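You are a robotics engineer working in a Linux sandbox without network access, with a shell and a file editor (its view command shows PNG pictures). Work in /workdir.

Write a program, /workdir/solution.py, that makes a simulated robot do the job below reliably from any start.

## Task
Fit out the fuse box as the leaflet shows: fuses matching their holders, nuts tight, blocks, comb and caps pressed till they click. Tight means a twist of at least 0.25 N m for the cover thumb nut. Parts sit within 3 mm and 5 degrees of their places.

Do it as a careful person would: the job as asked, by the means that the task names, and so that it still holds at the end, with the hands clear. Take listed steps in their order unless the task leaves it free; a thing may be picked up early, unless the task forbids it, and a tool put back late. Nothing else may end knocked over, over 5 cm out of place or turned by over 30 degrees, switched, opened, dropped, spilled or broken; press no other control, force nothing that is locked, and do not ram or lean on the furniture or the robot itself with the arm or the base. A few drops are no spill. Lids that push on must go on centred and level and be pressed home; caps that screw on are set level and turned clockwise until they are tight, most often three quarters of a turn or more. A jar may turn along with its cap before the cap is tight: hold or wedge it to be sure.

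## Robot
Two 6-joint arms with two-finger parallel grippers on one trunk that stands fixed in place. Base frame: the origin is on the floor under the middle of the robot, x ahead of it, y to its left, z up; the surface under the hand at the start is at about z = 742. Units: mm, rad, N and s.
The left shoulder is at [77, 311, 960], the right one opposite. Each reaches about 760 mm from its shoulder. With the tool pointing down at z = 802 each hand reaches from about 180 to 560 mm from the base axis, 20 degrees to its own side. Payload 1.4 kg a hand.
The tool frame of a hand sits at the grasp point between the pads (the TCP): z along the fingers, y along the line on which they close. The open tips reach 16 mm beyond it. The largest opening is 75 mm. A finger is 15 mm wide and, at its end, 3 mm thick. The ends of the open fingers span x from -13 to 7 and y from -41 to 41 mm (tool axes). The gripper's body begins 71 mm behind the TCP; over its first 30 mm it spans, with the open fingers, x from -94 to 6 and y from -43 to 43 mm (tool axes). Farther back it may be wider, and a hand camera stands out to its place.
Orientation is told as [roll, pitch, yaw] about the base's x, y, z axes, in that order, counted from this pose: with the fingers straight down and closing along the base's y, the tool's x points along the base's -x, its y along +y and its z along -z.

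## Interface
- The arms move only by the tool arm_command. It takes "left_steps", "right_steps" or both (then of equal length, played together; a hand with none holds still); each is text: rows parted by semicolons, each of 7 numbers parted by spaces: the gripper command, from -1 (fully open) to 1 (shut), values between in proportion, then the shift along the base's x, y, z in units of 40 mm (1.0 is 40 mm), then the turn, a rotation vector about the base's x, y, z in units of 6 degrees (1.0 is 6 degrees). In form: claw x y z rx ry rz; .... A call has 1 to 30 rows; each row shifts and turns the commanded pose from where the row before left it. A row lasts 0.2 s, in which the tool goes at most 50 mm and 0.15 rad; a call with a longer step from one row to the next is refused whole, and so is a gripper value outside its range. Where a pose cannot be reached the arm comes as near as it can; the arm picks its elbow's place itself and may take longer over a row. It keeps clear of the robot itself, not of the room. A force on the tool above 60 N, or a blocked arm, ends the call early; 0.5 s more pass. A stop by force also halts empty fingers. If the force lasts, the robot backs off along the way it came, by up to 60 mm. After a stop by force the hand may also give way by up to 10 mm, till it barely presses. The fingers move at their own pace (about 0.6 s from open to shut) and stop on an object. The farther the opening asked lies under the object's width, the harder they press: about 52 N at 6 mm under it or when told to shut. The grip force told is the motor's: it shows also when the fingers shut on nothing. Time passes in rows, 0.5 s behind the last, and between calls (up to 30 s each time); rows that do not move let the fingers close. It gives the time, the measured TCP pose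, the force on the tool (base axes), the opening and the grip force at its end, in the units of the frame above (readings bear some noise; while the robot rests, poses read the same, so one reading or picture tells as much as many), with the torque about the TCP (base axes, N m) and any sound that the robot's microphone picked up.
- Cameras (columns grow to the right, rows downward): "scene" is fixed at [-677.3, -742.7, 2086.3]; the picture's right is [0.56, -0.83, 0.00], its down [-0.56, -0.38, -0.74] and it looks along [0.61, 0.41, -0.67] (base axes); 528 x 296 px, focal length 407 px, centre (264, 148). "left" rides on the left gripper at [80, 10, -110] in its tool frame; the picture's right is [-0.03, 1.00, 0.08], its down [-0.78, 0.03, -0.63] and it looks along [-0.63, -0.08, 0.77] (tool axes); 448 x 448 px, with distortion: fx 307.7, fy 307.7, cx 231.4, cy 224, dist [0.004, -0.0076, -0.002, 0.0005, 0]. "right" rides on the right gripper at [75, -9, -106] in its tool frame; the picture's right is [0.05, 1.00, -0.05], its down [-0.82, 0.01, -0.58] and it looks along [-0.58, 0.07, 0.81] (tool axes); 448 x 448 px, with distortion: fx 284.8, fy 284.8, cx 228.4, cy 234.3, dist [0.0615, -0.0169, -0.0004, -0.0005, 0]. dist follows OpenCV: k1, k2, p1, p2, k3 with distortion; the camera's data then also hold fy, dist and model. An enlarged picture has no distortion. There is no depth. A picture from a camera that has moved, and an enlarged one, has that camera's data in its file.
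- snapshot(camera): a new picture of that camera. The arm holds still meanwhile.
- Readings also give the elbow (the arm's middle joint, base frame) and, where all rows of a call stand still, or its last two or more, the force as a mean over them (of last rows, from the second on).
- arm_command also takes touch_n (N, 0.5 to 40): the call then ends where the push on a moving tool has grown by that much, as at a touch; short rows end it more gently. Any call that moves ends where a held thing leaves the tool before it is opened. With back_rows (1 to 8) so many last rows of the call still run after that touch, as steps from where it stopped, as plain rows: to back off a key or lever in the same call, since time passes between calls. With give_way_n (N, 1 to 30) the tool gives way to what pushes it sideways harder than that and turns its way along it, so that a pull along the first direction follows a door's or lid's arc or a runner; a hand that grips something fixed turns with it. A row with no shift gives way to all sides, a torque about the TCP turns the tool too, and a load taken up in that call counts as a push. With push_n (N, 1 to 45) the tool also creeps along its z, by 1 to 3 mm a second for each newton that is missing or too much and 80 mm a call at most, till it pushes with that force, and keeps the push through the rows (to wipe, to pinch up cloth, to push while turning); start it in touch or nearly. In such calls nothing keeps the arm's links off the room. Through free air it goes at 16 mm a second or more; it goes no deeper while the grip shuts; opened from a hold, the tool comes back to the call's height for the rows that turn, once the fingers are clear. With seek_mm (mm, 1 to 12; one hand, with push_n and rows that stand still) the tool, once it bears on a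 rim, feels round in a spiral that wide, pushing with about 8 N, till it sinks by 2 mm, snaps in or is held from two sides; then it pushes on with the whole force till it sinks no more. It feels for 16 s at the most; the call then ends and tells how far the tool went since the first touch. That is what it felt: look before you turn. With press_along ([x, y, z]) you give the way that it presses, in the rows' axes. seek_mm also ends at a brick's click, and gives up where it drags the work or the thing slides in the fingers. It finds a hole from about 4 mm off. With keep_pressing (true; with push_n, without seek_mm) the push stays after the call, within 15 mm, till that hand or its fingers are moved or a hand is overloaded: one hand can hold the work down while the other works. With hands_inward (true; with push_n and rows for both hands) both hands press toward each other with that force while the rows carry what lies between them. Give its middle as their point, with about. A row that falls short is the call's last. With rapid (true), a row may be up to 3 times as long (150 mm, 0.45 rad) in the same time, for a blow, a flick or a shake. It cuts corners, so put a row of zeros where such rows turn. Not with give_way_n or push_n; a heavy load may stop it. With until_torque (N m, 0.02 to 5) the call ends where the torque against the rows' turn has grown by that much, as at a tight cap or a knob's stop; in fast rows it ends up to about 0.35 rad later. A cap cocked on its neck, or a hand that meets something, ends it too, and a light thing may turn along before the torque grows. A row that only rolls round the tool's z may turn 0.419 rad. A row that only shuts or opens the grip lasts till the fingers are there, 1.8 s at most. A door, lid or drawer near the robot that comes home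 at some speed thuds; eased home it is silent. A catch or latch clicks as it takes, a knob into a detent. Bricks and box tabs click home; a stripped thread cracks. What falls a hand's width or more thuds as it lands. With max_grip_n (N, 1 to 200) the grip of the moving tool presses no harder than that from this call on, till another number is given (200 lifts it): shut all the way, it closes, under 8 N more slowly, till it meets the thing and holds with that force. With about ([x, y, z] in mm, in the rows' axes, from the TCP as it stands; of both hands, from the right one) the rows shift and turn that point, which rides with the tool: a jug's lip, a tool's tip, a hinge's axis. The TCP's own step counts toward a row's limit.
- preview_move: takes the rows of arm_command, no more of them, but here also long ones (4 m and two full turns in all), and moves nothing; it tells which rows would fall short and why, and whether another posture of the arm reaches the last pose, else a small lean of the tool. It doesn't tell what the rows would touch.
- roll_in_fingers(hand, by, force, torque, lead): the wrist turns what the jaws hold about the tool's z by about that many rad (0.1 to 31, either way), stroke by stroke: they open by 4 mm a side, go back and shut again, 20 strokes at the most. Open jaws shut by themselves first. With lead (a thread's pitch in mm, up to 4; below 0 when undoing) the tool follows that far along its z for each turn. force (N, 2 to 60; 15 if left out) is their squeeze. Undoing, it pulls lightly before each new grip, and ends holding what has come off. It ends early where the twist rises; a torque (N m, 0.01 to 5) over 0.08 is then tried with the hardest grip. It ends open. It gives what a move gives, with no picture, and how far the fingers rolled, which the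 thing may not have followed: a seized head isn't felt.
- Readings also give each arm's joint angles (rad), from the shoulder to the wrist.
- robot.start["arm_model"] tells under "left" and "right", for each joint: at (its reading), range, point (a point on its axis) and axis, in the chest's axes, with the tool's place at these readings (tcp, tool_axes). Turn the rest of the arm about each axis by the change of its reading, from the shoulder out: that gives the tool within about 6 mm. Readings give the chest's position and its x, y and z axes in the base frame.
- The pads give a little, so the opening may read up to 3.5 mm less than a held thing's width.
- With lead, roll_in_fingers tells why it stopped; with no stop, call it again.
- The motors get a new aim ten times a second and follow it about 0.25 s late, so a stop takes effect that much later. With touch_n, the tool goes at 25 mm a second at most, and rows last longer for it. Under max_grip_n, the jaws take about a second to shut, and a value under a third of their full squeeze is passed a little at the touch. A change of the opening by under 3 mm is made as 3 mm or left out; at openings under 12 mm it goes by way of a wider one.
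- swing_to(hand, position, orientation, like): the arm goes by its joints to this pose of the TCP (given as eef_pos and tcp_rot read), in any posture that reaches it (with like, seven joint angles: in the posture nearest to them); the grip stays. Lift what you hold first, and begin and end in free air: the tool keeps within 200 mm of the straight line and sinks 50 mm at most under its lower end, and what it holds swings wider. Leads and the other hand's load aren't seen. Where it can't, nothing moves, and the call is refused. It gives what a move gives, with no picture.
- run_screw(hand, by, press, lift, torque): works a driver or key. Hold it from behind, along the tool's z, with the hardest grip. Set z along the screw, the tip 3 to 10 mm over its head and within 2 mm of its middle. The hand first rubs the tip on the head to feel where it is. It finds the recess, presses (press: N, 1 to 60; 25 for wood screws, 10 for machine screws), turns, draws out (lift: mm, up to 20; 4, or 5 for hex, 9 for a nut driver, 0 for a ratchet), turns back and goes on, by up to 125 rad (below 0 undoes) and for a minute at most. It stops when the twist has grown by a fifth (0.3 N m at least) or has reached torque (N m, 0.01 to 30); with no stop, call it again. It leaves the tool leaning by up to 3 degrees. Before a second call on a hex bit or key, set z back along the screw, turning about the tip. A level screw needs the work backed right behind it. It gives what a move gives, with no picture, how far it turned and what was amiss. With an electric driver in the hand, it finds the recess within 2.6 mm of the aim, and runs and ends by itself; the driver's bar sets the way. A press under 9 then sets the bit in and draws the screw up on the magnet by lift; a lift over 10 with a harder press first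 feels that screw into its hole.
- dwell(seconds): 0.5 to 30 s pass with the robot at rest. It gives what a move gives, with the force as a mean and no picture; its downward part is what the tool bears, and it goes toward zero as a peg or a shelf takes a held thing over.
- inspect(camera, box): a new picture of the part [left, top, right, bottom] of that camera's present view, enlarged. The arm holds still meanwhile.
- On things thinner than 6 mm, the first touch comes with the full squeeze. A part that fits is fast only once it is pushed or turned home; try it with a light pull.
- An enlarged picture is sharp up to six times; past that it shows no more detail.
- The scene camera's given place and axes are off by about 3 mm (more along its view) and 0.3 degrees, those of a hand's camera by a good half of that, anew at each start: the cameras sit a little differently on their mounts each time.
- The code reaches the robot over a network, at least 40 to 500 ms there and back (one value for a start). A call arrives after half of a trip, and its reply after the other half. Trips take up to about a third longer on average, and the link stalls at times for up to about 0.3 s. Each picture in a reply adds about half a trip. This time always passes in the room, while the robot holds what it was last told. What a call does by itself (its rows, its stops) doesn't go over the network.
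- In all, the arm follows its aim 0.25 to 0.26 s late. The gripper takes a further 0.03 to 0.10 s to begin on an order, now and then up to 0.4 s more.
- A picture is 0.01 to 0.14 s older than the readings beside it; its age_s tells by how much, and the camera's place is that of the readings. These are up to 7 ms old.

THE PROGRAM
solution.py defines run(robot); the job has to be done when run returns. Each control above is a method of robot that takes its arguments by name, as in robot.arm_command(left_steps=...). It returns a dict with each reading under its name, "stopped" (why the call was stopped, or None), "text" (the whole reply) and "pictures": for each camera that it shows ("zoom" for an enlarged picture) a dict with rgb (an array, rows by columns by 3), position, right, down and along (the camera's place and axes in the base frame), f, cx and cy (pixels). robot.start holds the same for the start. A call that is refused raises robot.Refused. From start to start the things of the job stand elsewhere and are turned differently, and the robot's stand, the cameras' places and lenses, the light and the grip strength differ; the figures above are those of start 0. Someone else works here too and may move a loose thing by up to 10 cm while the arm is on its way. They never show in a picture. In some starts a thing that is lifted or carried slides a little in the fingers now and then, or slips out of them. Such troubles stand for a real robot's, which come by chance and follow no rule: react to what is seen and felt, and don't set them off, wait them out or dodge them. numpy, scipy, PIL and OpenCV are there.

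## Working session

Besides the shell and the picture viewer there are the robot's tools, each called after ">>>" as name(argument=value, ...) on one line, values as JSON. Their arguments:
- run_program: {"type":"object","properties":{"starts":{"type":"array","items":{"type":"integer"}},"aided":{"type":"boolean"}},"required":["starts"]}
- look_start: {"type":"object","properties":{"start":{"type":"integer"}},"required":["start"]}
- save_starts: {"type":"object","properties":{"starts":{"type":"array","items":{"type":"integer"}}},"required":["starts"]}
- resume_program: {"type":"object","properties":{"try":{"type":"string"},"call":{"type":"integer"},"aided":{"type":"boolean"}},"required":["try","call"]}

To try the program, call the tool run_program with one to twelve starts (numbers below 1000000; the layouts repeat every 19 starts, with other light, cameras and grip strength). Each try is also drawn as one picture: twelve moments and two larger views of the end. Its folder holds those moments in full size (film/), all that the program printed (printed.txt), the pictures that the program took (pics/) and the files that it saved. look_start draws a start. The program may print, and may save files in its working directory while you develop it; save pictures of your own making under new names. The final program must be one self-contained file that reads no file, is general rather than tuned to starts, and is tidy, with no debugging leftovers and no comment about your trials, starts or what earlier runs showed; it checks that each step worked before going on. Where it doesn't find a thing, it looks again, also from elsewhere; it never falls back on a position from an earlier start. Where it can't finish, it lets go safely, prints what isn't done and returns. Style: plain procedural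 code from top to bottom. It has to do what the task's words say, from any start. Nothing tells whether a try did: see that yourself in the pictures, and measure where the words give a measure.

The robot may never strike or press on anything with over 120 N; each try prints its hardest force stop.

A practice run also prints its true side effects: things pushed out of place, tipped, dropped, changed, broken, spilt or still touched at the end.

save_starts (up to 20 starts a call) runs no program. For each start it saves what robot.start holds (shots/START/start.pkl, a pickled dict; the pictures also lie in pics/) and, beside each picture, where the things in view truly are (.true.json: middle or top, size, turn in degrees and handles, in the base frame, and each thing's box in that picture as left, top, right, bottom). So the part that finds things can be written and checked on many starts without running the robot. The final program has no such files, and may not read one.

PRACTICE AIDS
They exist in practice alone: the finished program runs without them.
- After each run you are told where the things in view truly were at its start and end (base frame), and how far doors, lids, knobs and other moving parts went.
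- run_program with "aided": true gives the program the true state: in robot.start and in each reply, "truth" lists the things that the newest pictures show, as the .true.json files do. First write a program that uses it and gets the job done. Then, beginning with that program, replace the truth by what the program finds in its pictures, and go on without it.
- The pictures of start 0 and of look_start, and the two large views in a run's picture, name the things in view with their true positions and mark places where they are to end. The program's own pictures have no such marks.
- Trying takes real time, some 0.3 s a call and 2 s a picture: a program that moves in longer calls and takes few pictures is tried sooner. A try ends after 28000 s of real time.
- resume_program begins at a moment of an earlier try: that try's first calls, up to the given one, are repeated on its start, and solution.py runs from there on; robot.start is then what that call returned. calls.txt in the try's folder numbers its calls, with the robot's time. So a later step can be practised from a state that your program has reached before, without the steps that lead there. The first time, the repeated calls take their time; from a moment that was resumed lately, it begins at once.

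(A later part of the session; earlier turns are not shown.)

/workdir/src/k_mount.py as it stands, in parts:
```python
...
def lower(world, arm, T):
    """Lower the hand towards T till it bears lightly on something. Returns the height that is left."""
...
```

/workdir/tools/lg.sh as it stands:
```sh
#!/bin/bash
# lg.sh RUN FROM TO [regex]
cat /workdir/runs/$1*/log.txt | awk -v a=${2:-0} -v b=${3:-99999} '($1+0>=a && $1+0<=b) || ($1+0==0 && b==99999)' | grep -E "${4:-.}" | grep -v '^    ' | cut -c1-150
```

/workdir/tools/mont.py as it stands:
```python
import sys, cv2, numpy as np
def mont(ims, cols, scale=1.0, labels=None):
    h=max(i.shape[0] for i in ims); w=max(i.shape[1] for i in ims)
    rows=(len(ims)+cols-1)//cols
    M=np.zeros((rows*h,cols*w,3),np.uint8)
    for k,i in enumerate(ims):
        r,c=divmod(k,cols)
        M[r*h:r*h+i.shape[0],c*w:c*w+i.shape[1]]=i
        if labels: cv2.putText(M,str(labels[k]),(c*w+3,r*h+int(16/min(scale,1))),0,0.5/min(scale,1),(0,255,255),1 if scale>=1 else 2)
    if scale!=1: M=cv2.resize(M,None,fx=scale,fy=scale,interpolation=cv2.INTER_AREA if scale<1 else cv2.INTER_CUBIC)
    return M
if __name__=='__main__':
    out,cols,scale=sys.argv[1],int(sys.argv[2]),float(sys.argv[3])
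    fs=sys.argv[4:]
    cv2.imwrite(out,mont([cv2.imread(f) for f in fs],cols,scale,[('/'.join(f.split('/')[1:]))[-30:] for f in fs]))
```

>>> run_program(starts=[194,195,199,200,201,202], aided=true)

```text
start 194: the program ran to its end; ended at 1939 s after 1315 calls; force stops 0; side effects: fusebox holder yellow is still touched; picture: runs/035_start194/film.png
truly, at the start (base frame, mm): blue cartridge fuse middle [466.0, 159.0, 754.0], turned -42.0 degrees; red cartridge fuse middle [722.0, -9.0, 754.0], turned 8.0 degrees; green cartridge fuse middle [601.0, 433.0, 754.0], turned 56.0 degrees; yellow cartridge fuse middle [556.0, 411.0, 754.0], turned -49.0 degrees; fuse box cover middle [580.0, -353.0, 758.0], turned -88.0 degrees; blue fuse holder middle [475.0, 246.0, 746.0], turned -176.0 degrees; fuse cap middle [430.0, -451.0, 746.0], turned -124.0 degrees; red fuse holder middle [446.0, 520.0, 746.0], turned 100.0 degrees; fuse cap middle [477.0, -222.0, 746.0], turned -153.0 degrees; green fuse holder middle [304.0, 306.0, 746.0], turned -128.0 degrees; fuse cap middle [325.0, -197.0, 746.0], turned -29.0 degrees; yellow fuse holder middle [767.0, 249.0, 746.0], turned 162.0 degrees; fuse cap middle [607.0, -219.0, 746.0], turned 101.0 degrees; isolator block middle [382.0, -51.0, 753.0], turned -7.0 degrees; busbar comb middle [328.0, 125.0, 741.0], turned 35.0 degrees; cover thumb nut middle [328.0, -255.0, 743.0], turned 123.0 degrees
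truly, at the end (base frame, mm): blue cartridge fuse middle [466.0, 159.0, 754.0], turned -42.0 degrees; green cartridge fuse middle [601.0, 433.0, 754.0], turned 56.0 degrees; yellow cartridge fuse middle [556.0, 411.0, 754.0], turned -49.0 degrees; fuse box cover middle [580.0, -353.0, 758.0], turned -88.0 degrees; blue fuse holder middle [511.0, -6.0, 785.0], turned -111.0 degrees; red fuse holder middle [503.0, -26.0, 786.0], turned -111.0 degrees; fuse cap middle [477.0, -222.0, 746.0], turned -153.0 degrees; green fuse holder middle [496.0, -45.0, 786.0], turned -111.0 degrees; fuse cap middle [325.0, -197.0, 746.0], turned -29.0 degrees; yellow fuse holder middle [485.0, -65.0, 805.0], turned -111.0 degrees; isolator block middle [521.0, 20.0, 790.0], turned -112.0 degrees; busbar comb middle [328.0, 125.0, 741.0], turned 35.0 degrees; cover thumb nut middle [328.0, -255.0, 743.0], turned 123.0 degrees; fuse box base middle [506.0, -19.0, 779.0], turned -111.0 degrees; fuse rack middle [633.0, 230.0, 746.0], turned -118.0 degrees; fuse box leaflet middle [862.0, -69.0, 871.0], turned -90.0 degrees
Trying again: the blue holder did not click
Trying again: the red holder is not on its seat
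Trying again: the left arm has no clear way
Trying again: the green holder did not click
Trying again: the green holder did not click
Trying again: the arm did not get there
Trying again: that is out of the left arm's reach
1315 SystemExit('too many troubles')
110

start 195: the program ran to its end; ended at 2796 s after 1508 calls; force stops 0; side effects: none; picture: runs/035_start195/film.png
truly, at the start (base frame, mm): blue cartridge fuse middle [733.0, 16.0, 757.0], turned -9.0 degrees; red cartridge fuse middle [492.0, 129.0, 757.0], turned -172.0 degrees; green cartridge fuse middle [456.0, 78.0, 757.0], turned -96.0 degrees; yellow cartridge fuse middle [394.0, 99.0, 757.0], turned 77.0 degrees; fuse box cover middle [668.0, -246.0, 761.0], turned -89.0 degrees; blue fuse holder middle [413.0, -9.0, 749.0], turned 0.0 degrees; fuse cap middle [393.0, -211.0, 749.0], turned -148.0 degrees; red fuse holder middle [552.0, 258.0, 765.0], turned -40.0 degrees; fuse cap middle [579.0, -382.0, 749.0], turned 7.0 degrees; green fuse holder middle [575.0, 362.0, 749.0], turned 9.0 degrees; fuse cap middle [527.0, -289.0, 749.0], turned 71.0 degrees; yellow fuse holder middle [382.0, 236.0, 749.0], turned 22.0 degrees; fuse cap middle [416.0, -132.0, 749.0], turned 152.0 degrees; isolator block middle [441.0, 401.0, 756.0], turned 136.0 degrees; busbar comb middle [785.0, 381.0, 744.0], turned 86.0 degrees; cover thumb nut middle [714.0, -407.0, 745.0], turned -53.0 degrees
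truly, at the end (base frame, mm): red cartridge fuse middle [295.0, 350.0, 757.0], turned -50.0 degrees; fuse box cover middle [599.0, -304.0, 771.0], turned -95.0 degrees; blue fuse holder middle [362.0, -381.0, 749.0], turned -1.0 degrees; red fuse holder middle [552.0, 258.0, 765.0], turned -40.0 degrees; fuse cap middle [563.0, -396.0, 749.0], turned 21.0 degrees; green fuse holder middle [572.0, 362.0, 749.0], turned 7.0 degrees; yellow fuse holder middle [382.0, 236.0, 749.0], turned 22.0 degrees; isolator block middle [441.0, 401.0, 756.0], turned 136.0 degrees; busbar comb middle [751.0, 290.0, 744.0], turned 90.0 degrees; cover thumb nut middle [714.0, -407.0, 745.0], turned -53.0 degrees; fuse rack middle [654.0, 280.0, 748.0], turned -83.0 degrees; fuse box leaflet middle [878.0, 35.0, 880.0], turned -91.0 degrees; fuse box base middle [508.0, 14.0, 783.0], turned -74.0 degrees
Trying again: the box could not be slid to its place
Trying again: the fingers closed to 0.0 mm, not on the blue fuse
Trying again: stopped in row 6 (right hand): the held thing left the tool; the commanded pose is now the measured one
Trying again: the comb could not be brought to its seat
Trying again: the cover could not be brought to its seat
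1508 Trouble('the comb could not be brought to its seat')
244

start 199: the program ran to its end; ended at 1788 s after 1259 calls; force stops 0; side effects: fusebox comb is still touched; picture: runs/035_start199/film.png
truly, at the start (base frame, mm): blue cartridge fuse middle [446.0, 204.0, 757.0], turned -54.0 degrees; red cartridge fuse middle [718.0, 393.0, 757.0], turned -163.0 degrees; green cartridge fuse middle [465.0, 340.0, 757.0], turned -19.0 degrees; fuse box cover middle [596.0, -255.0, 761.0], turned -102.0 degrees; blue fuse holder middle [386.0, 376.0, 748.0], turned -2.0 degrees; fuse cap middle [414.0, -99.0, 748.0], turned 169.0 degrees; red fuse holder middle [401.0, -8.0, 748.0], turned -14.0 degrees; fuse cap middle [580.0, -397.0, 748.0], turned 165.0 degrees; green fuse holder middle [484.0, 237.0, 748.0], turned 26.0 degrees; fuse cap middle [629.0, -475.0, 748.0], turned -167.0 degrees; yellow fuse holder middle [535.0, 548.0, 748.0], turned 73.0 degrees; fuse cap middle [529.0, -447.0, 748.0], turned -32.0 degrees; isolator block middle [370.0, 159.0, 756.0], turned 15.0 degrees; busbar comb middle [772.0, 295.0, 742.0], turned -37.0 degrees; cover thumb nut middle [740.0, -73.0, 744.0], turned 41.0 degrees; cover thumb nut middle [386.0, -162.0, 744.0], turned 145.0 degrees
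truly, at the end (base frame, mm): blue cartridge fuse middle [446.0, 204.0, 757.0], turned -54.0 degrees; red cartridge fuse middle [718.0, 393.0, 757.0], turned -163.0 degrees; green cartridge fuse middle [465.0, 340.0, 757.0], turned -19.0 degrees; fuse box cover middle [593.0, -260.0, 761.0], turned -102.0 degrees; blue fuse holder middle [487.0, 26.0, 791.0], turned -80.0 degrees; fuse cap middle [351.0, -384.0, 748.0], turned 113.0 degrees; red fuse holder middle [491.0, 3.0, 791.0], turned -80.0 degrees; fuse cap middle [580.0, -397.0, 748.0], turned 165.0 degrees; green fuse holder middle [495.0, -20.0, 791.0], turned -80.0 degrees; fuse cap middle [629.0, -475.0, 748.0], turned -167.0 degrees; yellow fuse holder middle [499.0, -43.0, 791.0], turned -80.0 degrees; fuse cap middle [529.0, -447.0, 748.0], turned -32.0 degrees; isolator block middle [482.0, 56.0, 796.0], turned -80.0 degrees; busbar comb middle [767.0, 292.0, 743.0], turned -18.0 degrees; cover thumb nut middle [386.0, -162.0, 744.0], turned 145.0 degrees; fuse rack middle [647.0, 297.0, 748.0], turned -89.0 degrees
Trying again: stopped in row 1 (left hand): the held thing left the tool; the commanded pose is now the measured one
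Trying again: the right arm has no clear way
Trying again: the right arm has no clear way
Trying again: that is out of the right arm's reach
Trying again: that is out of the right arm's reach
Trying again: stopped in row 6 (left hand): the arm was blocked (hand on something outside); the commanded pose is now the measured one
Trying again: the box is not where it was
1259 SystemExit('too many troubles')
102

start 200: the program ran to its end; ended at 509 s after 319 calls; force stops 0; side effects: fusebox switch is still touched; picture: runs/035_start200/film.png
truly, at the start (base frame, mm): blue cartridge fuse middle [443.0, 184.0, 758.0], turned -99.0 degrees; red cartridge fuse middle [440.0, 147.0, 758.0], turned -121.0 degrees; green cartridge fuse middle [598.0, 105.0, 758.0], turned -86.0 degrees; yellow cartridge fuse middle [384.0, -169.0, 758.0], turned 21.0 degrees; fuse box cover middle [528.0, -295.0, 762.0], turned -76.0 degrees; blue fuse holder middle [300.0, 2.0, 750.0], turned 27.0 degrees; fuse cap middle [613.0, -184.0, 750.0], turned 59.0 degrees; red fuse holder middle [338.0, 147.0, 766.0], turned -97.0 degrees; fuse cap middle [327.0, -79.0, 750.0], turned -89.0 degrees; green fuse holder middle [299.0, 245.0, 750.0], turned 55.0 degrees; fuse cap middle [289.0, -195.0, 750.0], turned -4.0 degrees; yellow fuse holder middle [601.0, 458.0, 750.0], turned 161.0 degrees; isolator block middle [343.0, 397.0, 757.0], turned -66.0 degrees; busbar comb middle [684.0, 288.0, 745.0], turned -75.0 degrees; cover thumb nut middle [316.0, -226.0, 747.0], turned 65.0 degrees; fuse box base middle [503.0, -42.0, 782.0], turned -88.0 degrees
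truly, at the end (base frame, mm): blue cartridge fuse middle [349.0, 382.0, 758.0], turned -96.0 degrees; red cartridge fuse middle [332.0, 371.0, 758.0], turned -122.0 degrees; green cartridge fuse middle [598.0, 105.0, 758.0], turned -86.0 degrees; yellow cartridge fuse middle [384.0, -169.0, 758.0], turned 21.0 degrees; fuse box cover middle [528.0, -295.0, 762.0], turned -76.0 degrees; blue fuse holder middle [300.0, 2.0, 750.0], turned 27.0 degrees; fuse cap middle [613.0, -184.0, 750.0], turned 59.0 degrees; red fuse holder middle [293.0, 158.0, 766.0], turned -57.0 degrees; fuse cap middle [327.0, -79.0, 750.0], turned -89.0 degrees; green fuse holder middle [251.0, 263.0, 750.0], turned 77.0 degrees; fuse cap middle [289.0, -195.0, 750.0], turned -4.0 degrees; yellow fuse holder middle [601.0, 458.0, 750.0], turned 161.0 degrees; isolator block middle [188.0, 587.0, 1043.0], turned 69.0 degrees; busbar comb middle [463.0, 489.0, 745.0], turned -74.0 degrees; cover thumb nut middle [316.0, -226.0, 747.0], turned 65.0 degrees; fuse box base middle [413.0, 278.0, 782.0], turned -56.0 degrees
Trying again: the fingers closed to 0.0 mm, not on the comb
Trying again: the arm did not get there
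319 Trouble('not found: box')
52

start 201: the program ran to its end; ended at 1177 s after 796 calls; force stops 0; side effects: none; picture: runs/035_start201/film.png
truly, at the start (base frame, mm): blue cartridge fuse middle [381.0, 353.0, 765.0], turned -52.0 degrees; red cartridge fuse middle [498.0, 405.0, 765.0], turned 25.0 degrees; green cartridge fuse middle [652.0, 309.0, 765.0], turned -172.0 degrees; yellow cartridge fuse middle [549.0, 394.0, 765.0], turned -34.0 degrees; fuse box cover middle [646.0, -351.0, 768.0], turned -19.0 degrees; blue fuse holder middle [503.0, 512.0, 757.0], turned 102.0 degrees; fuse cap middle [367.0, -470.0, 757.0], turned -142.0 degrees; red fuse holder middle [274.0, 423.0, 757.0], turned 167.0 degrees; fuse cap middle [370.0, -265.0, 757.0], turned -176.0 degrees; green fuse holder middle [360.0, 169.0, 757.0], turned -22.0 degrees; fuse cap middle [443.0, -490.0, 757.0], turned -37.0 degrees; yellow fuse holder middle [652.0, 17.0, 757.0], turned -179.0 degrees; fuse cap middle [427.0, -167.0, 757.0], turned -111.0 degrees; isolator block middle [284.0, 284.0, 763.0], turned -112.0 degrees; busbar comb middle [606.0, 348.0, 751.0], turned -84.0 degrees; cover thumb nut middle [625.0, -228.0, 753.0], turned 179.0 degrees
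truly, at the end (base frame, mm): blue cartridge fuse middle [381.0, 353.0, 765.0], turned -52.0 degrees; red cartridge fuse middle [498.0, 405.0, 765.0], turned 25.0 degrees; green cartridge fuse middle [652.0, 309.0, 765.0], turned -172.0 degrees; yellow cartridge fuse middle [549.0, 394.0, 765.0], turned -34.0 degrees; fuse box cover middle [646.0, -351.0, 768.0], turned -19.0 degrees; blue fuse holder middle [509.0, 5.0, 795.0], turned -85.0 degrees; fuse cap middle [367.0, -470.0, 757.0], turned -142.0 degrees; red fuse holder middle [511.0, -15.0, 795.0], turned -85.0 degrees; green fuse holder middle [513.0, -36.0, 795.0], turned -85.0 degrees; fuse cap middle [443.0, -490.0, 757.0], turned -37.0 degrees; yellow fuse holder middle [511.0, -58.0, 798.0], turned -85.0 degrees; isolator block middle [507.0, 33.0, 800.0], turned -85.0 degrees; busbar comb middle [390.0, 439.0, 751.0], turned -41.0 degrees; cover thumb nut middle [625.0, -228.0, 753.0], turned 179.0 degrees; fuse box base middle [511.0, -8.0, 789.0], turned -85.0 degrees; fuse rack middle [519.0, 252.0, 756.0], turned -91.0 degrees
Trying again: the right arm has no clear way
Trying again: stopped in row 8 (left hand): the held thing left the tool; the commanded pose is now the measured one
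Trying again: the yellow holder is not on its seat
Trying again: no hand reaches the yellow holder
Trying again: no hand reaches the yellow holder
Trying again: no hand reaches the yellow holder
796 Trouble('no hand reaches the yellow holder')
78

start 202: the program ran to its end; ended at 6276 s after 3766 calls; force stops 0; side effects: none; picture: runs/035_start202/film.png
truly, at the start (base frame, mm): blue cartridge fuse middle [477.0, 283.0, 753.0], turned 169.0 degrees; red cartridge fuse middle [689.0, -109.0, 753.0], turned -171.0 degrees; green cartridge fuse middle [687.0, 54.0, 753.0], turned -167.0 degrees; yellow cartridge fuse middle [471.0, 384.0, 753.0], turned -135.0 degrees; fuse box cover middle [615.0, -296.0, 757.0], turned -108.0 degrees; blue fuse holder middle [348.0, 65.0, 744.0], turned -168.0 degrees; fuse cap middle [715.0, -50.0, 744.0], turned 118.0 degrees; red fuse holder middle [533.0, 380.0, 744.0], turned -175.0 degrees; green fuse holder middle [382.0, 313.0, 744.0], turned 70.0 degrees; yellow fuse holder middle [452.0, 505.0, 744.0], turned 134.0 degrees; fuse cap middle [442.0, -308.0, 744.0], turned -47.0 degrees; isolator block middle [512.0, 194.0, 752.0], turned -174.0 degrees; busbar comb middle [698.0, 445.0, 738.0], turned -132.0 degrees; cover thumb nut middle [433.0, -189.0, 741.0], turned 24.0 degrees; fuse box base middle [537.0, -16.0, 779.0], turned -88.0 degrees; fuse rack middle [645.0, 254.0, 744.0], turned -84.0 degrees
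truly, at the end (base frame, mm): blue cartridge fuse middle [477.0, 283.0, 753.0], turned 169.0 degrees; green cartridge fuse middle [687.0, 54.0, 753.0], turned -167.0 degrees; yellow cartridge fuse middle [471.0, 384.0, 753.0], turned -135.0 degrees; fuse box cover middle [480.0, -26.0, 803.0], turned -143.0 degrees; blue fuse holder middle [492.0, -15.0, 786.0], turned -143.0 degrees; red fuse holder middle [475.0, -29.0, 786.0], turned -143.0 degrees; green fuse holder middle [456.0, -43.0, 786.0], turned -143.0 degrees; yellow fuse holder middle [438.0, -56.0, 786.0], turned -143.0 degrees; isolator block middle [516.0, 3.0, 791.0], turned -142.0 degrees
Trying again: the fingers closed to 18.2 mm, not on the cap
Trying again: the fingers closed to 18.2 mm, not on the cap
Trying again: the box is not where it was
Trying again: the box is not where it was
Trying again: not found: nut
Trying again: not found: nut
Trying again: not found: nut
3766 SystemExit('too many troubles')
406
```

```bash
cd /workdir; tools/lg.sh 035_start194 0 99999 'LEG|SEAT|>>|lower|TROU|SLIDE|DRAG|dragged|found' | cut -c1-120
```

```text
187 isol LEG right 2.1 table .00 42.1 [373 -55] 
216 box SLIDE -85.5 ('right', array([ 0.25, -0.05, -0.97])) 
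222  dragged [-35 0.7 -16.5] [3.4 -0.5 3.7] 
223  dragged [-19.9 -3.8 -16.5] [4.8 -2.3 5.5] 
224  dragged [-13.7 -5.6 -14.7] [7.5 -0.2 9.1] 
229 box found .77 [-9.3 2.8 26.3 0.4] #22
229 box SLIDE -26.4 ('right', array([ 0.16, -0.06, -0.98])) 
236  dragged [-19.4 4.8 -0.8] [5.4 1.2 0.9] 
237  dragged [-9.1 0.3 -4.4] [4.6 -2.2 2.6] 
238  dragged [-4.3 -1.7 -5.1] [7.0 -1.8 3.8] 
242 box found .72 [-1.7 -0.4 8.3 0.1] #23
242 yhold LEG left inf table 62.0 48 [759 243] 
242 yhold DRAG [-29.0 -7.8 0.0] left [0.8 -0.2 -0.5] [43 11.6 9.8] 
248  dragged [-1.5 -2.7 4.4] [3.7 0.0 1.6] 
248  dragged [-1.5 -2.7 4.4] [3.7 0.0 1.6] 
248  dragged [-1.5 -2.7 4.4] [3.7 0.0 1.6] 
256 yhold LEG left 1.2 table 50.0 42.1 [736 239] 
278 isol LEG right 3.8 table 35.0 42.1 [350 -369] 
302 isol LEG right 1.1 seat 20.0 42.1 [312 0.7] 
357 isol lowered [3.2 -1.0 2.4] [6.5 4.6 -2.9] 
359  >> heard: snap 
367 isol SEATED? 1 .67 [-0.4 -0.6 -0.8 0.8 -0.5 0.5] 
367 bhold LEG left 3.7 table 50.0 42.1 [468 242] 
394 bhold LEG right .67 seat 15.0 42.1 [309 -1.3] 
448 bhold lowered [2.6 -0.8 4.9] [0.5 0.2 3.5] 
464 bhold SEATED? 0 .78 [-0.7 1.4 0.1 -0.6 -0.3 2.0] 
485 bhold SEATED? 0 .79 [3.6 0.8 0.0 -0.1 -0.1 1.1] 
485  TROUBLE the blue holder did not click @ fit_part deliver mount secure 
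497 box found .72 [0.1 0.1 -1.6 -0.1] #52
503 bhold SEATED? 0 .80 [3.1 1.6 0.3 -1.0 -0.2 0.3] 
513  >> heard: snap 
522 bhold SEATED? 1 .78 [0.4 0.3 -0.4 -0.4 -0.3 -0.0] 
522 rhold LEG left 4.4 table 30.0 42.1 [443 516] 
554 rhold LEG right .48 seat 10.0 42.1 [401 -331] 
605 rhold lowered [0.9 0.1 4.4] [3.4 2.2 4.1] 
620 rhold SEATED? 0 .78 [-0.1 2.2 0.2 -0.5 0.0 2.7] 
641 rhold SEATED? 0 .87 [3.7 4.5 0.0 -0.1 0.0 1.8] 
641  TROUBLE the red holder is not on its seat @ fit_part deliver mount secure check_seat 
653 box found .73 [0.0 0.0 -0.2 0.2] #67
659 rhold SEATED? 0 .80 [3.8 5.7 0.2 -0.8 -0.0 1.7] 
659 rhold LEG right 2.3 table 6.9 42.1 [494 -33] 
683 rhold LEG right .45 seat 10.0 42.1 [399 -330] 
741 rhold lowered [0.9 -0.6 4.4] [-0.3 -0.1 1.4] 
756 rhold SEATED? 0 .76 [0.8 0.7 -0.0 -0.5 -0.0 2.1] 
765  >> heard: snap 
773 rhold SEATED? 1 .75 [-0.0 3.6 0.2 -0.0 -0.3 0.5] 
773 ghold LEG right 3.0 table 45.0 42.1 [298 303] 
799 ghold LEG right .31 seat 10.0 42.1 [402 -327] 
856 ghold lowered [-0.8 0.9 4.8] [2.6 -0.1 5.1] 
871 ghold SEATED? 0 .81 [-1.2 1.2 0.5 -1.1 -0.4 3.4] 
871  TROUBLE the left arm has no clear way @ fit_part deliver mount secure press_with_fingertips come_over park travel 
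879  >> right hand out of reach, approached as far as the arm can: row 1 (row 1: the arm would meet the other arm; short
884 box found .72 [-0.1 -0.1 -0.0 -0.2] #92
890 ghold SEATED? 0 .77 [-0.9 1.2 0.2 -0.9 -0.5 3.4] 
914 ghold SEATED? 0 .81 [3.5 3.8 0.0 -0.1 0.1 1.2] 
914 ghold LEG right 2.0 table 5.3 42.1 [486 -50] 
939 ghold LEG right .31 seat 10.0 42.1 [401 -329] 
982 ghold lowered [-0.3 0.2 4.4] [-0.7 -0.6 1.9] 
997 ghold SEATED? 0 .74 [-0.7 0.6 -0.0 -0.8 -0.0 3.1] 
1019 ghold SEATED? 0 .80 [3.5 3.3 0.0 -0.2 0.2 1.2] 
1019  TROUBLE the green holder did not click @ fit_part deliver mount secure 
1031 box found .73 [0.2 -0.9 -1.9 -0.2] #106
1037 ghold SEATED? 0 .77 [3.6 4.0 0.4 -0.7 -0.1 1.5] 
1037 ghold LEG right .92 seat 9.7 42.1 [486 -51] 
1092 ghold lowered [-0.1 -1.1 4.0] [-3.8 -2.3 3.1] 
1107 ghold SEATED? 0 .77 [0.1 -0.1 0.2 -0.7 -0.1 2.9] 
1130 ghold SEATED? 0 .74 [-3.5 0.4 -0.3 -0.5 -0.1 0.8] 
1130  TROUBLE the green holder did not click @ fit_part deliver mount secure 
1142 box found .74 [0.1 0.0 -0.6 -0.1] #116
1148 ghold SEATED? 0 .74 [-3.5 1.0 0.3 -0.9 -0.4 0.8] 
1160  >> heard: snap 
1168 ghold SEATED? 1 .81 [0.2 0.6 0.4 -0.5 0.3 -0.4] 
1168 yhold LEG left 2.4 seat 30.0 42.1 [390 390] 
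1192  >> right hand out of reach, approached as far as the arm can: row 20 (row 20: the arm would meet the other arm; sh
1193  TROUBLE the arm did not get there @ fit_part deliver mount watch travel play 
1215 box found .74 [0.1 -1.4 -0.0 -0.1] #124
1215 yhold LEG left 2.2 seat 25.0 42.1 [361 378] 
1260  TROUBLE that is out of the left arm's reach @ fit_part deliver mount line_up settle steer 
1283 box found .75 [-0.1 1.8 -3.5 -0.2] #133
1283 yhold LEG left 2.3 seat 25.0 42.1 [359 378] 
```

```bash
cd /workdir && tools/lg.sh 035_start194 394 522 'press|off|lower|hand|closed' | cut -c1-120; python3 tools/mont.py /tmp/m.jpg 2 0.8 runs/035_start194/f0{48,49,50,51}.jpg
```

```text
405 bhold closed 41.9 42.1 [0.1 -0.0 -0.0 0.2 0.1 0.9] 
407 bhold in hand .76 [0.3 1.0 0.2 -0.5 -0.1 0.4] #45
419 bhold off [0.5 -0.8 -0.2 4.6 0.5 24.2] (3, 1.3) 
432 bhold off [0.1 0.2 -0.3 0.6 1.2 20.9] (9, 0.4) 
438 bhold off [-0.0 -0.3 -0.1 1.7 0.6 20.7] (2, 0.7) 
448 bhold lowered [2.6 -0.8 4.9] [0.5 0.2 3.5] 
449  press 9 [0.3 -0.1 -2.3] [-3.3 -2.2 5.6] 41.9 
450  press 16 [1.0 -0.7 -4.8] [-2.7 -1.7 12.0] 41.9 
451  press 23 [2.3 -1.1 -6.9] [0.2 0.6 18.9] 41.9 
452  press 30 [3.6 -2.7 -10.5] [-1.1 -0.5 25.7] 41.9 
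453  press 37 [5.4 -3.7 -17.7] [1.2 0.5 29.9] 41.9 
454  press 44 [5.5 -5.1 -20.4] [-3.4 -2.1 35] 41.9 
455  press 51 [5.2 -5.7 -22.5] [2.8 0.8 43] 41.9 
471  press 9 [1.2 -0.1 -2.2] [0.9 0.7 9.0] .00 
472  press 16 [1.9 -1.0 -4.7] [-2.9 -0.4 13.8] .00 
473  press 23 [3.6 -3.8 -8.8] [-2.9 0.3 20.2] .00 
474  press 30 [5.1 -5.0 -13.2] [1.1 2.3 27.4] .00 
475  press 37 [6.1 -6.2 -18.7] [2.1 3.1 33] .00 
476  press 44 [6.0 -6.8 -20.7] [-3.4 0.6 38] .00 
477  press 51 [5.8 -7.2 -22.5] [-2.1 1.3 44] .00 
509  press 9 [1.4 -0.1 -2.5] [-1.8 -0.7 8.5] .00 
510  press 16 [2.1 -1.2 -4.3] [1.7 1.3 15.3] .00 
511  press 23 [3.6 -1.9 -7.2] [-1.5 0.3 20.8] .00 
512  press 30 [4.5 -2.6 -13.1] [1.3 1.0 26.6] .00 
513  press 37 [5.1 -1.4 -19.0] [1.2 1.5 32] .00 
```

View /tmp/m.jpg

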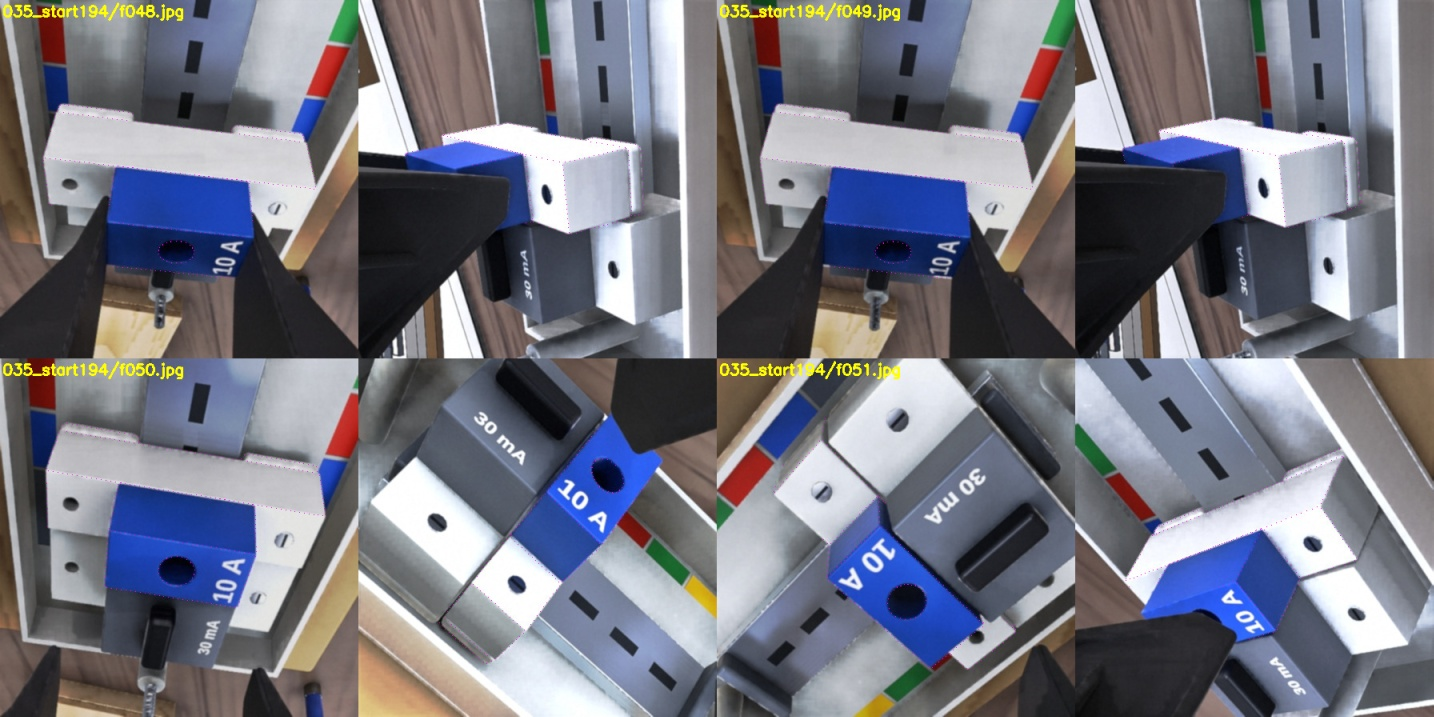

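```bash
cd /workdir
tools/lg.sh 035_start195 0 760 'LEG|>>|TROU|SLIDE|DRAG|found|closed|in hand' | cut -c1-110
```

```text
183 bhold LEG right 2.1 table 5.0 43.1 [406 -8.6] 
198 bhold closed 42.9 43.1 [-0.2 -0.2 0.3 -0.2 0.2 0.2] 
200 bhold in hand .91 [0.1 3.4 0.2 -0.3 0.1 -1.5] #19
202 bhold in hand .89 [0.1 -0.0 0.0 -0.0 -0.0 -0.1] #20
209 yfuse LEG left .07 table .00 9.8 [387 98] 
217 yfuse closed 8.7 9.8 [-0.2 0.0 0.1 0.1 1.8 2.8] 
219 yfuse in hand .77 [0.0 0.4 0.0 0.0 0.3 0.2] #23
221 yfuse in hand .78 [-0.2 0.0 -0.0 0.0 -0.1 -0.0] #24
228 gfuse LEG left .09 table .00 9.8 [449 77] 
236 gfuse closed 8.9 9.8 [-0.1 0.0 -0.2 0.2 0.1 1.1] 
238 gfuse in hand .59 [-0.1 0.3 -0.0 -0.3 0.3 1.4] #27
240 gfuse in hand .70 [-0.0 0.2 -0.0 -0.1 -0.2 0.1] #28
247 rfuse LEG left .09 table .00 9.8 [485 129] 
256 rfuse closed 8.7 9.8 [0.3 0.3 -0.2 2.4 -2.5 4.3] 
258 rfuse in hand .97 [0.1 -0.9 0.0 -0.8 0.4 0.6] #31
260 rfuse in hand .58 [-0.4 0.4 0.0 -0.0 -0.2 -0.0] #32
269 box SLIDE -104.1 ('left', array([ 0.42, -0.01, -0.91])) 
281 box found .71 [4.7 -2.6 86 0.5] #34
281 box SLIDE -85.4 ('left', array([ 0.34,  0.02, -0.94])) 
289 box found .64 [4.5 0.5 69 0.7] #35
289 box SLIDE -68.1 ('left', array([ 0.26,  0.03, -0.97])) 
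300 box found .66 [6.8 -0.5 25.2 0.5] #36
300 box SLIDE -23.9 ('left', array([ 0.17,  0.04, -0.98])) 
313 box found .66 [1.8 -0.2 9.4 0.4] #37
313  TROUBLE the box could not be slid to its place @ make_room slide_box 
325 box found .67 [-0.2 1.0 -1.5 0.2] #38
325 bfuse LEG left 6.0 table 58.7 18 [724 17.4] 
334 bfuse LEG left 5.9 table 58.7 18 [723 15.1] 
341 bfuse closed .00 18 [-0.0 -0.2 0.2 0.7 -0.7 0.9] 
341  TROUBLE the fingers closed to 0.0 mm, not on the blue fuse @ make_room deliver pick_up close_on 
353 box found .65 [0.0 0.4 -0.0 0.0] #42
353 bfuse LEG left 5.9 table 58.7 18 [723 15.1] 
368 bfuse LEG left inf table 62.0 13 [744 6.6] 
368 bfuse DRAG [-85 85 0.0] left [0.8 -0.2 -0.6] [0.0 0.0 10.3] 
388 bfuse LEG left inf table 62.0 13 [726 -42] 
388 bfuse DRAG [-87 -23.3 0.0] right [0.7 0.2 -0.7] [0.0 0.0 9.3] 
404 bfuse LEG left inf table 62.0 13 [724 -45] 
404 bfuse DRAG [-156 -90 0.0] right [0.7 -0.0 -0.7] [0.0 0.0 10.4] 
421 bfuse LEG left inf table 62.0 13 [724 -45] 
421 bfuse DRAG [-156 -90 0.0] right [0.7 -0.0 -0.7] [0.0 0.0 10.4] 
440 bfuse LEG left inf table 62.0 13 [703 -101] 
440 cove LEG right 1.2 table 30.0 38.4 [662 -243] 
450 cove closed 37.8 38.4 [-0.1 0.2 -0.0 2.5 1.2 2.8] 
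452 cove in hand .90 [-0.1 0.1 0.1 0.2 0.0 -0.2] #57
453  >> stopped in row 6 (right hand): the held thing left the tool; the commanded pose is now the measured on
454  TROUBLE stopped in row 6 (right hand): the held thing left the tool; the commanded pose is now the measur
466 box found .66 [-0.1 0.0 -0.4 0.1] #58
466 bfuse LEG right 8.3 table 46.0 12 [703 -101] 
477 bfuse closed 8.7 12 [0.1 0.3 0.0 2.6 -1.5 0.6] 
479 bfuse in hand .22 [0.2 4.2 1.0 -0.5 0.7 1.5] #60
481 bfuse in hand .58 [-0.4 2.7 -0.0 2.8 0.5 2.7] #61
489 comb LEG left inf table 56.4 25 [776 379] 
489 comb DRAG [-30.0 0.0 0.0] left [0.7 -0.2 -0.6] [0.0 0.0 9.6] 
683 comb LEG left inf table 56.4 25 [782 377] 
683 comb DRAG [-30.0 0.0 0.0] left [0.7 -0.2 -0.6] [0.0 0.0 9.6] 
703 comb LEG left inf table 56.4 25 [786 377] 
703 comb DRAG [-30.0 0.0 0.0] left [0.8 -0.0 -0.6] [9.3 0.0 9.4] 
720 comb LEG left inf table 56.4 25 [758 375] 
720 comb DRAG [-21.2 -21.2 0.0] left [0.7 -0.2 -0.6] [13.0 13.0 8.3] 
734 comb LEG left inf table 56.4 25 [746 358] 
734 comb DRAG [-7.8 -29.0 0.0] left [0.6 -0.0 -0.8] [7.5 27.8 3.6] 
750 comb LEG left inf table 56.4 25 [733 332] 
750 comb DRAG [21.2 -21.2 0.0] left [0.7 -0.0 -0.7] [0.0 0.0 9.5] 
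```

```bash
cd /workdir && wc -l src/*.py && cat solution.py && ls runs | tail -20
```

```text
   176 src/a_kin.py
   149 src/b_shapes.py
   170 src/c_fit.py
   163 src/d_find.py
   169 src/e_calib.py
   138 src/f_move.py
   182 src/g_room.py
   175 src/h_survey.py
   195 src/i_plan.py
   148 src/j_hands.py
   224 src/k_mount.py
   179 src/l_job.py
  2068 total
import sys,os; sys.path[:0]=['/workdir/tools']
from sv import *
from dev import Rec
import lib,traceback
def run(robot):
    cv2.setNumThreads(1); LOG[0]=open('log.txt','w'); PICS[0]=0; robot=ROBOT[0]=Rec(robot)
    ck=open('/workdir/ck.txt').read().split(); script=ck[1:] and open('/workdir/tools/'+ck[1]).read()
    try:
        if robot.start['time']>0: w=pickle.load(open('/workdir/runs/'+ck[0],'rb')); w.robot=robot; robot.n=w.n; log(None,'resumed',*[(arm_joints(a.hand,read_pose(robot.start,a.hand))[0]-a.q)*1000 for a in w.arms])
        else: w=new_world(robot); survey(w); checkpoint(w)
        if script: exec(script,{**vars(lib),**globals(),'w':w})
        else: do_job(w)
    except BaseException as e:
        traceback.print_exc(file=LOG[0]); LOG[0].flush(); print(robot.n,repr(e)[:80])
    print(round(time.process_time()))
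021_start192
022_start192
023_start192
024_start192
025_start192
026_start192
027_start192
028_start192
029_start192
030_start192
031_start192
032_start192
033_start192
034_start192
035_start194
035_start195
035_start199
035_start200
035_start201
035_start202
```

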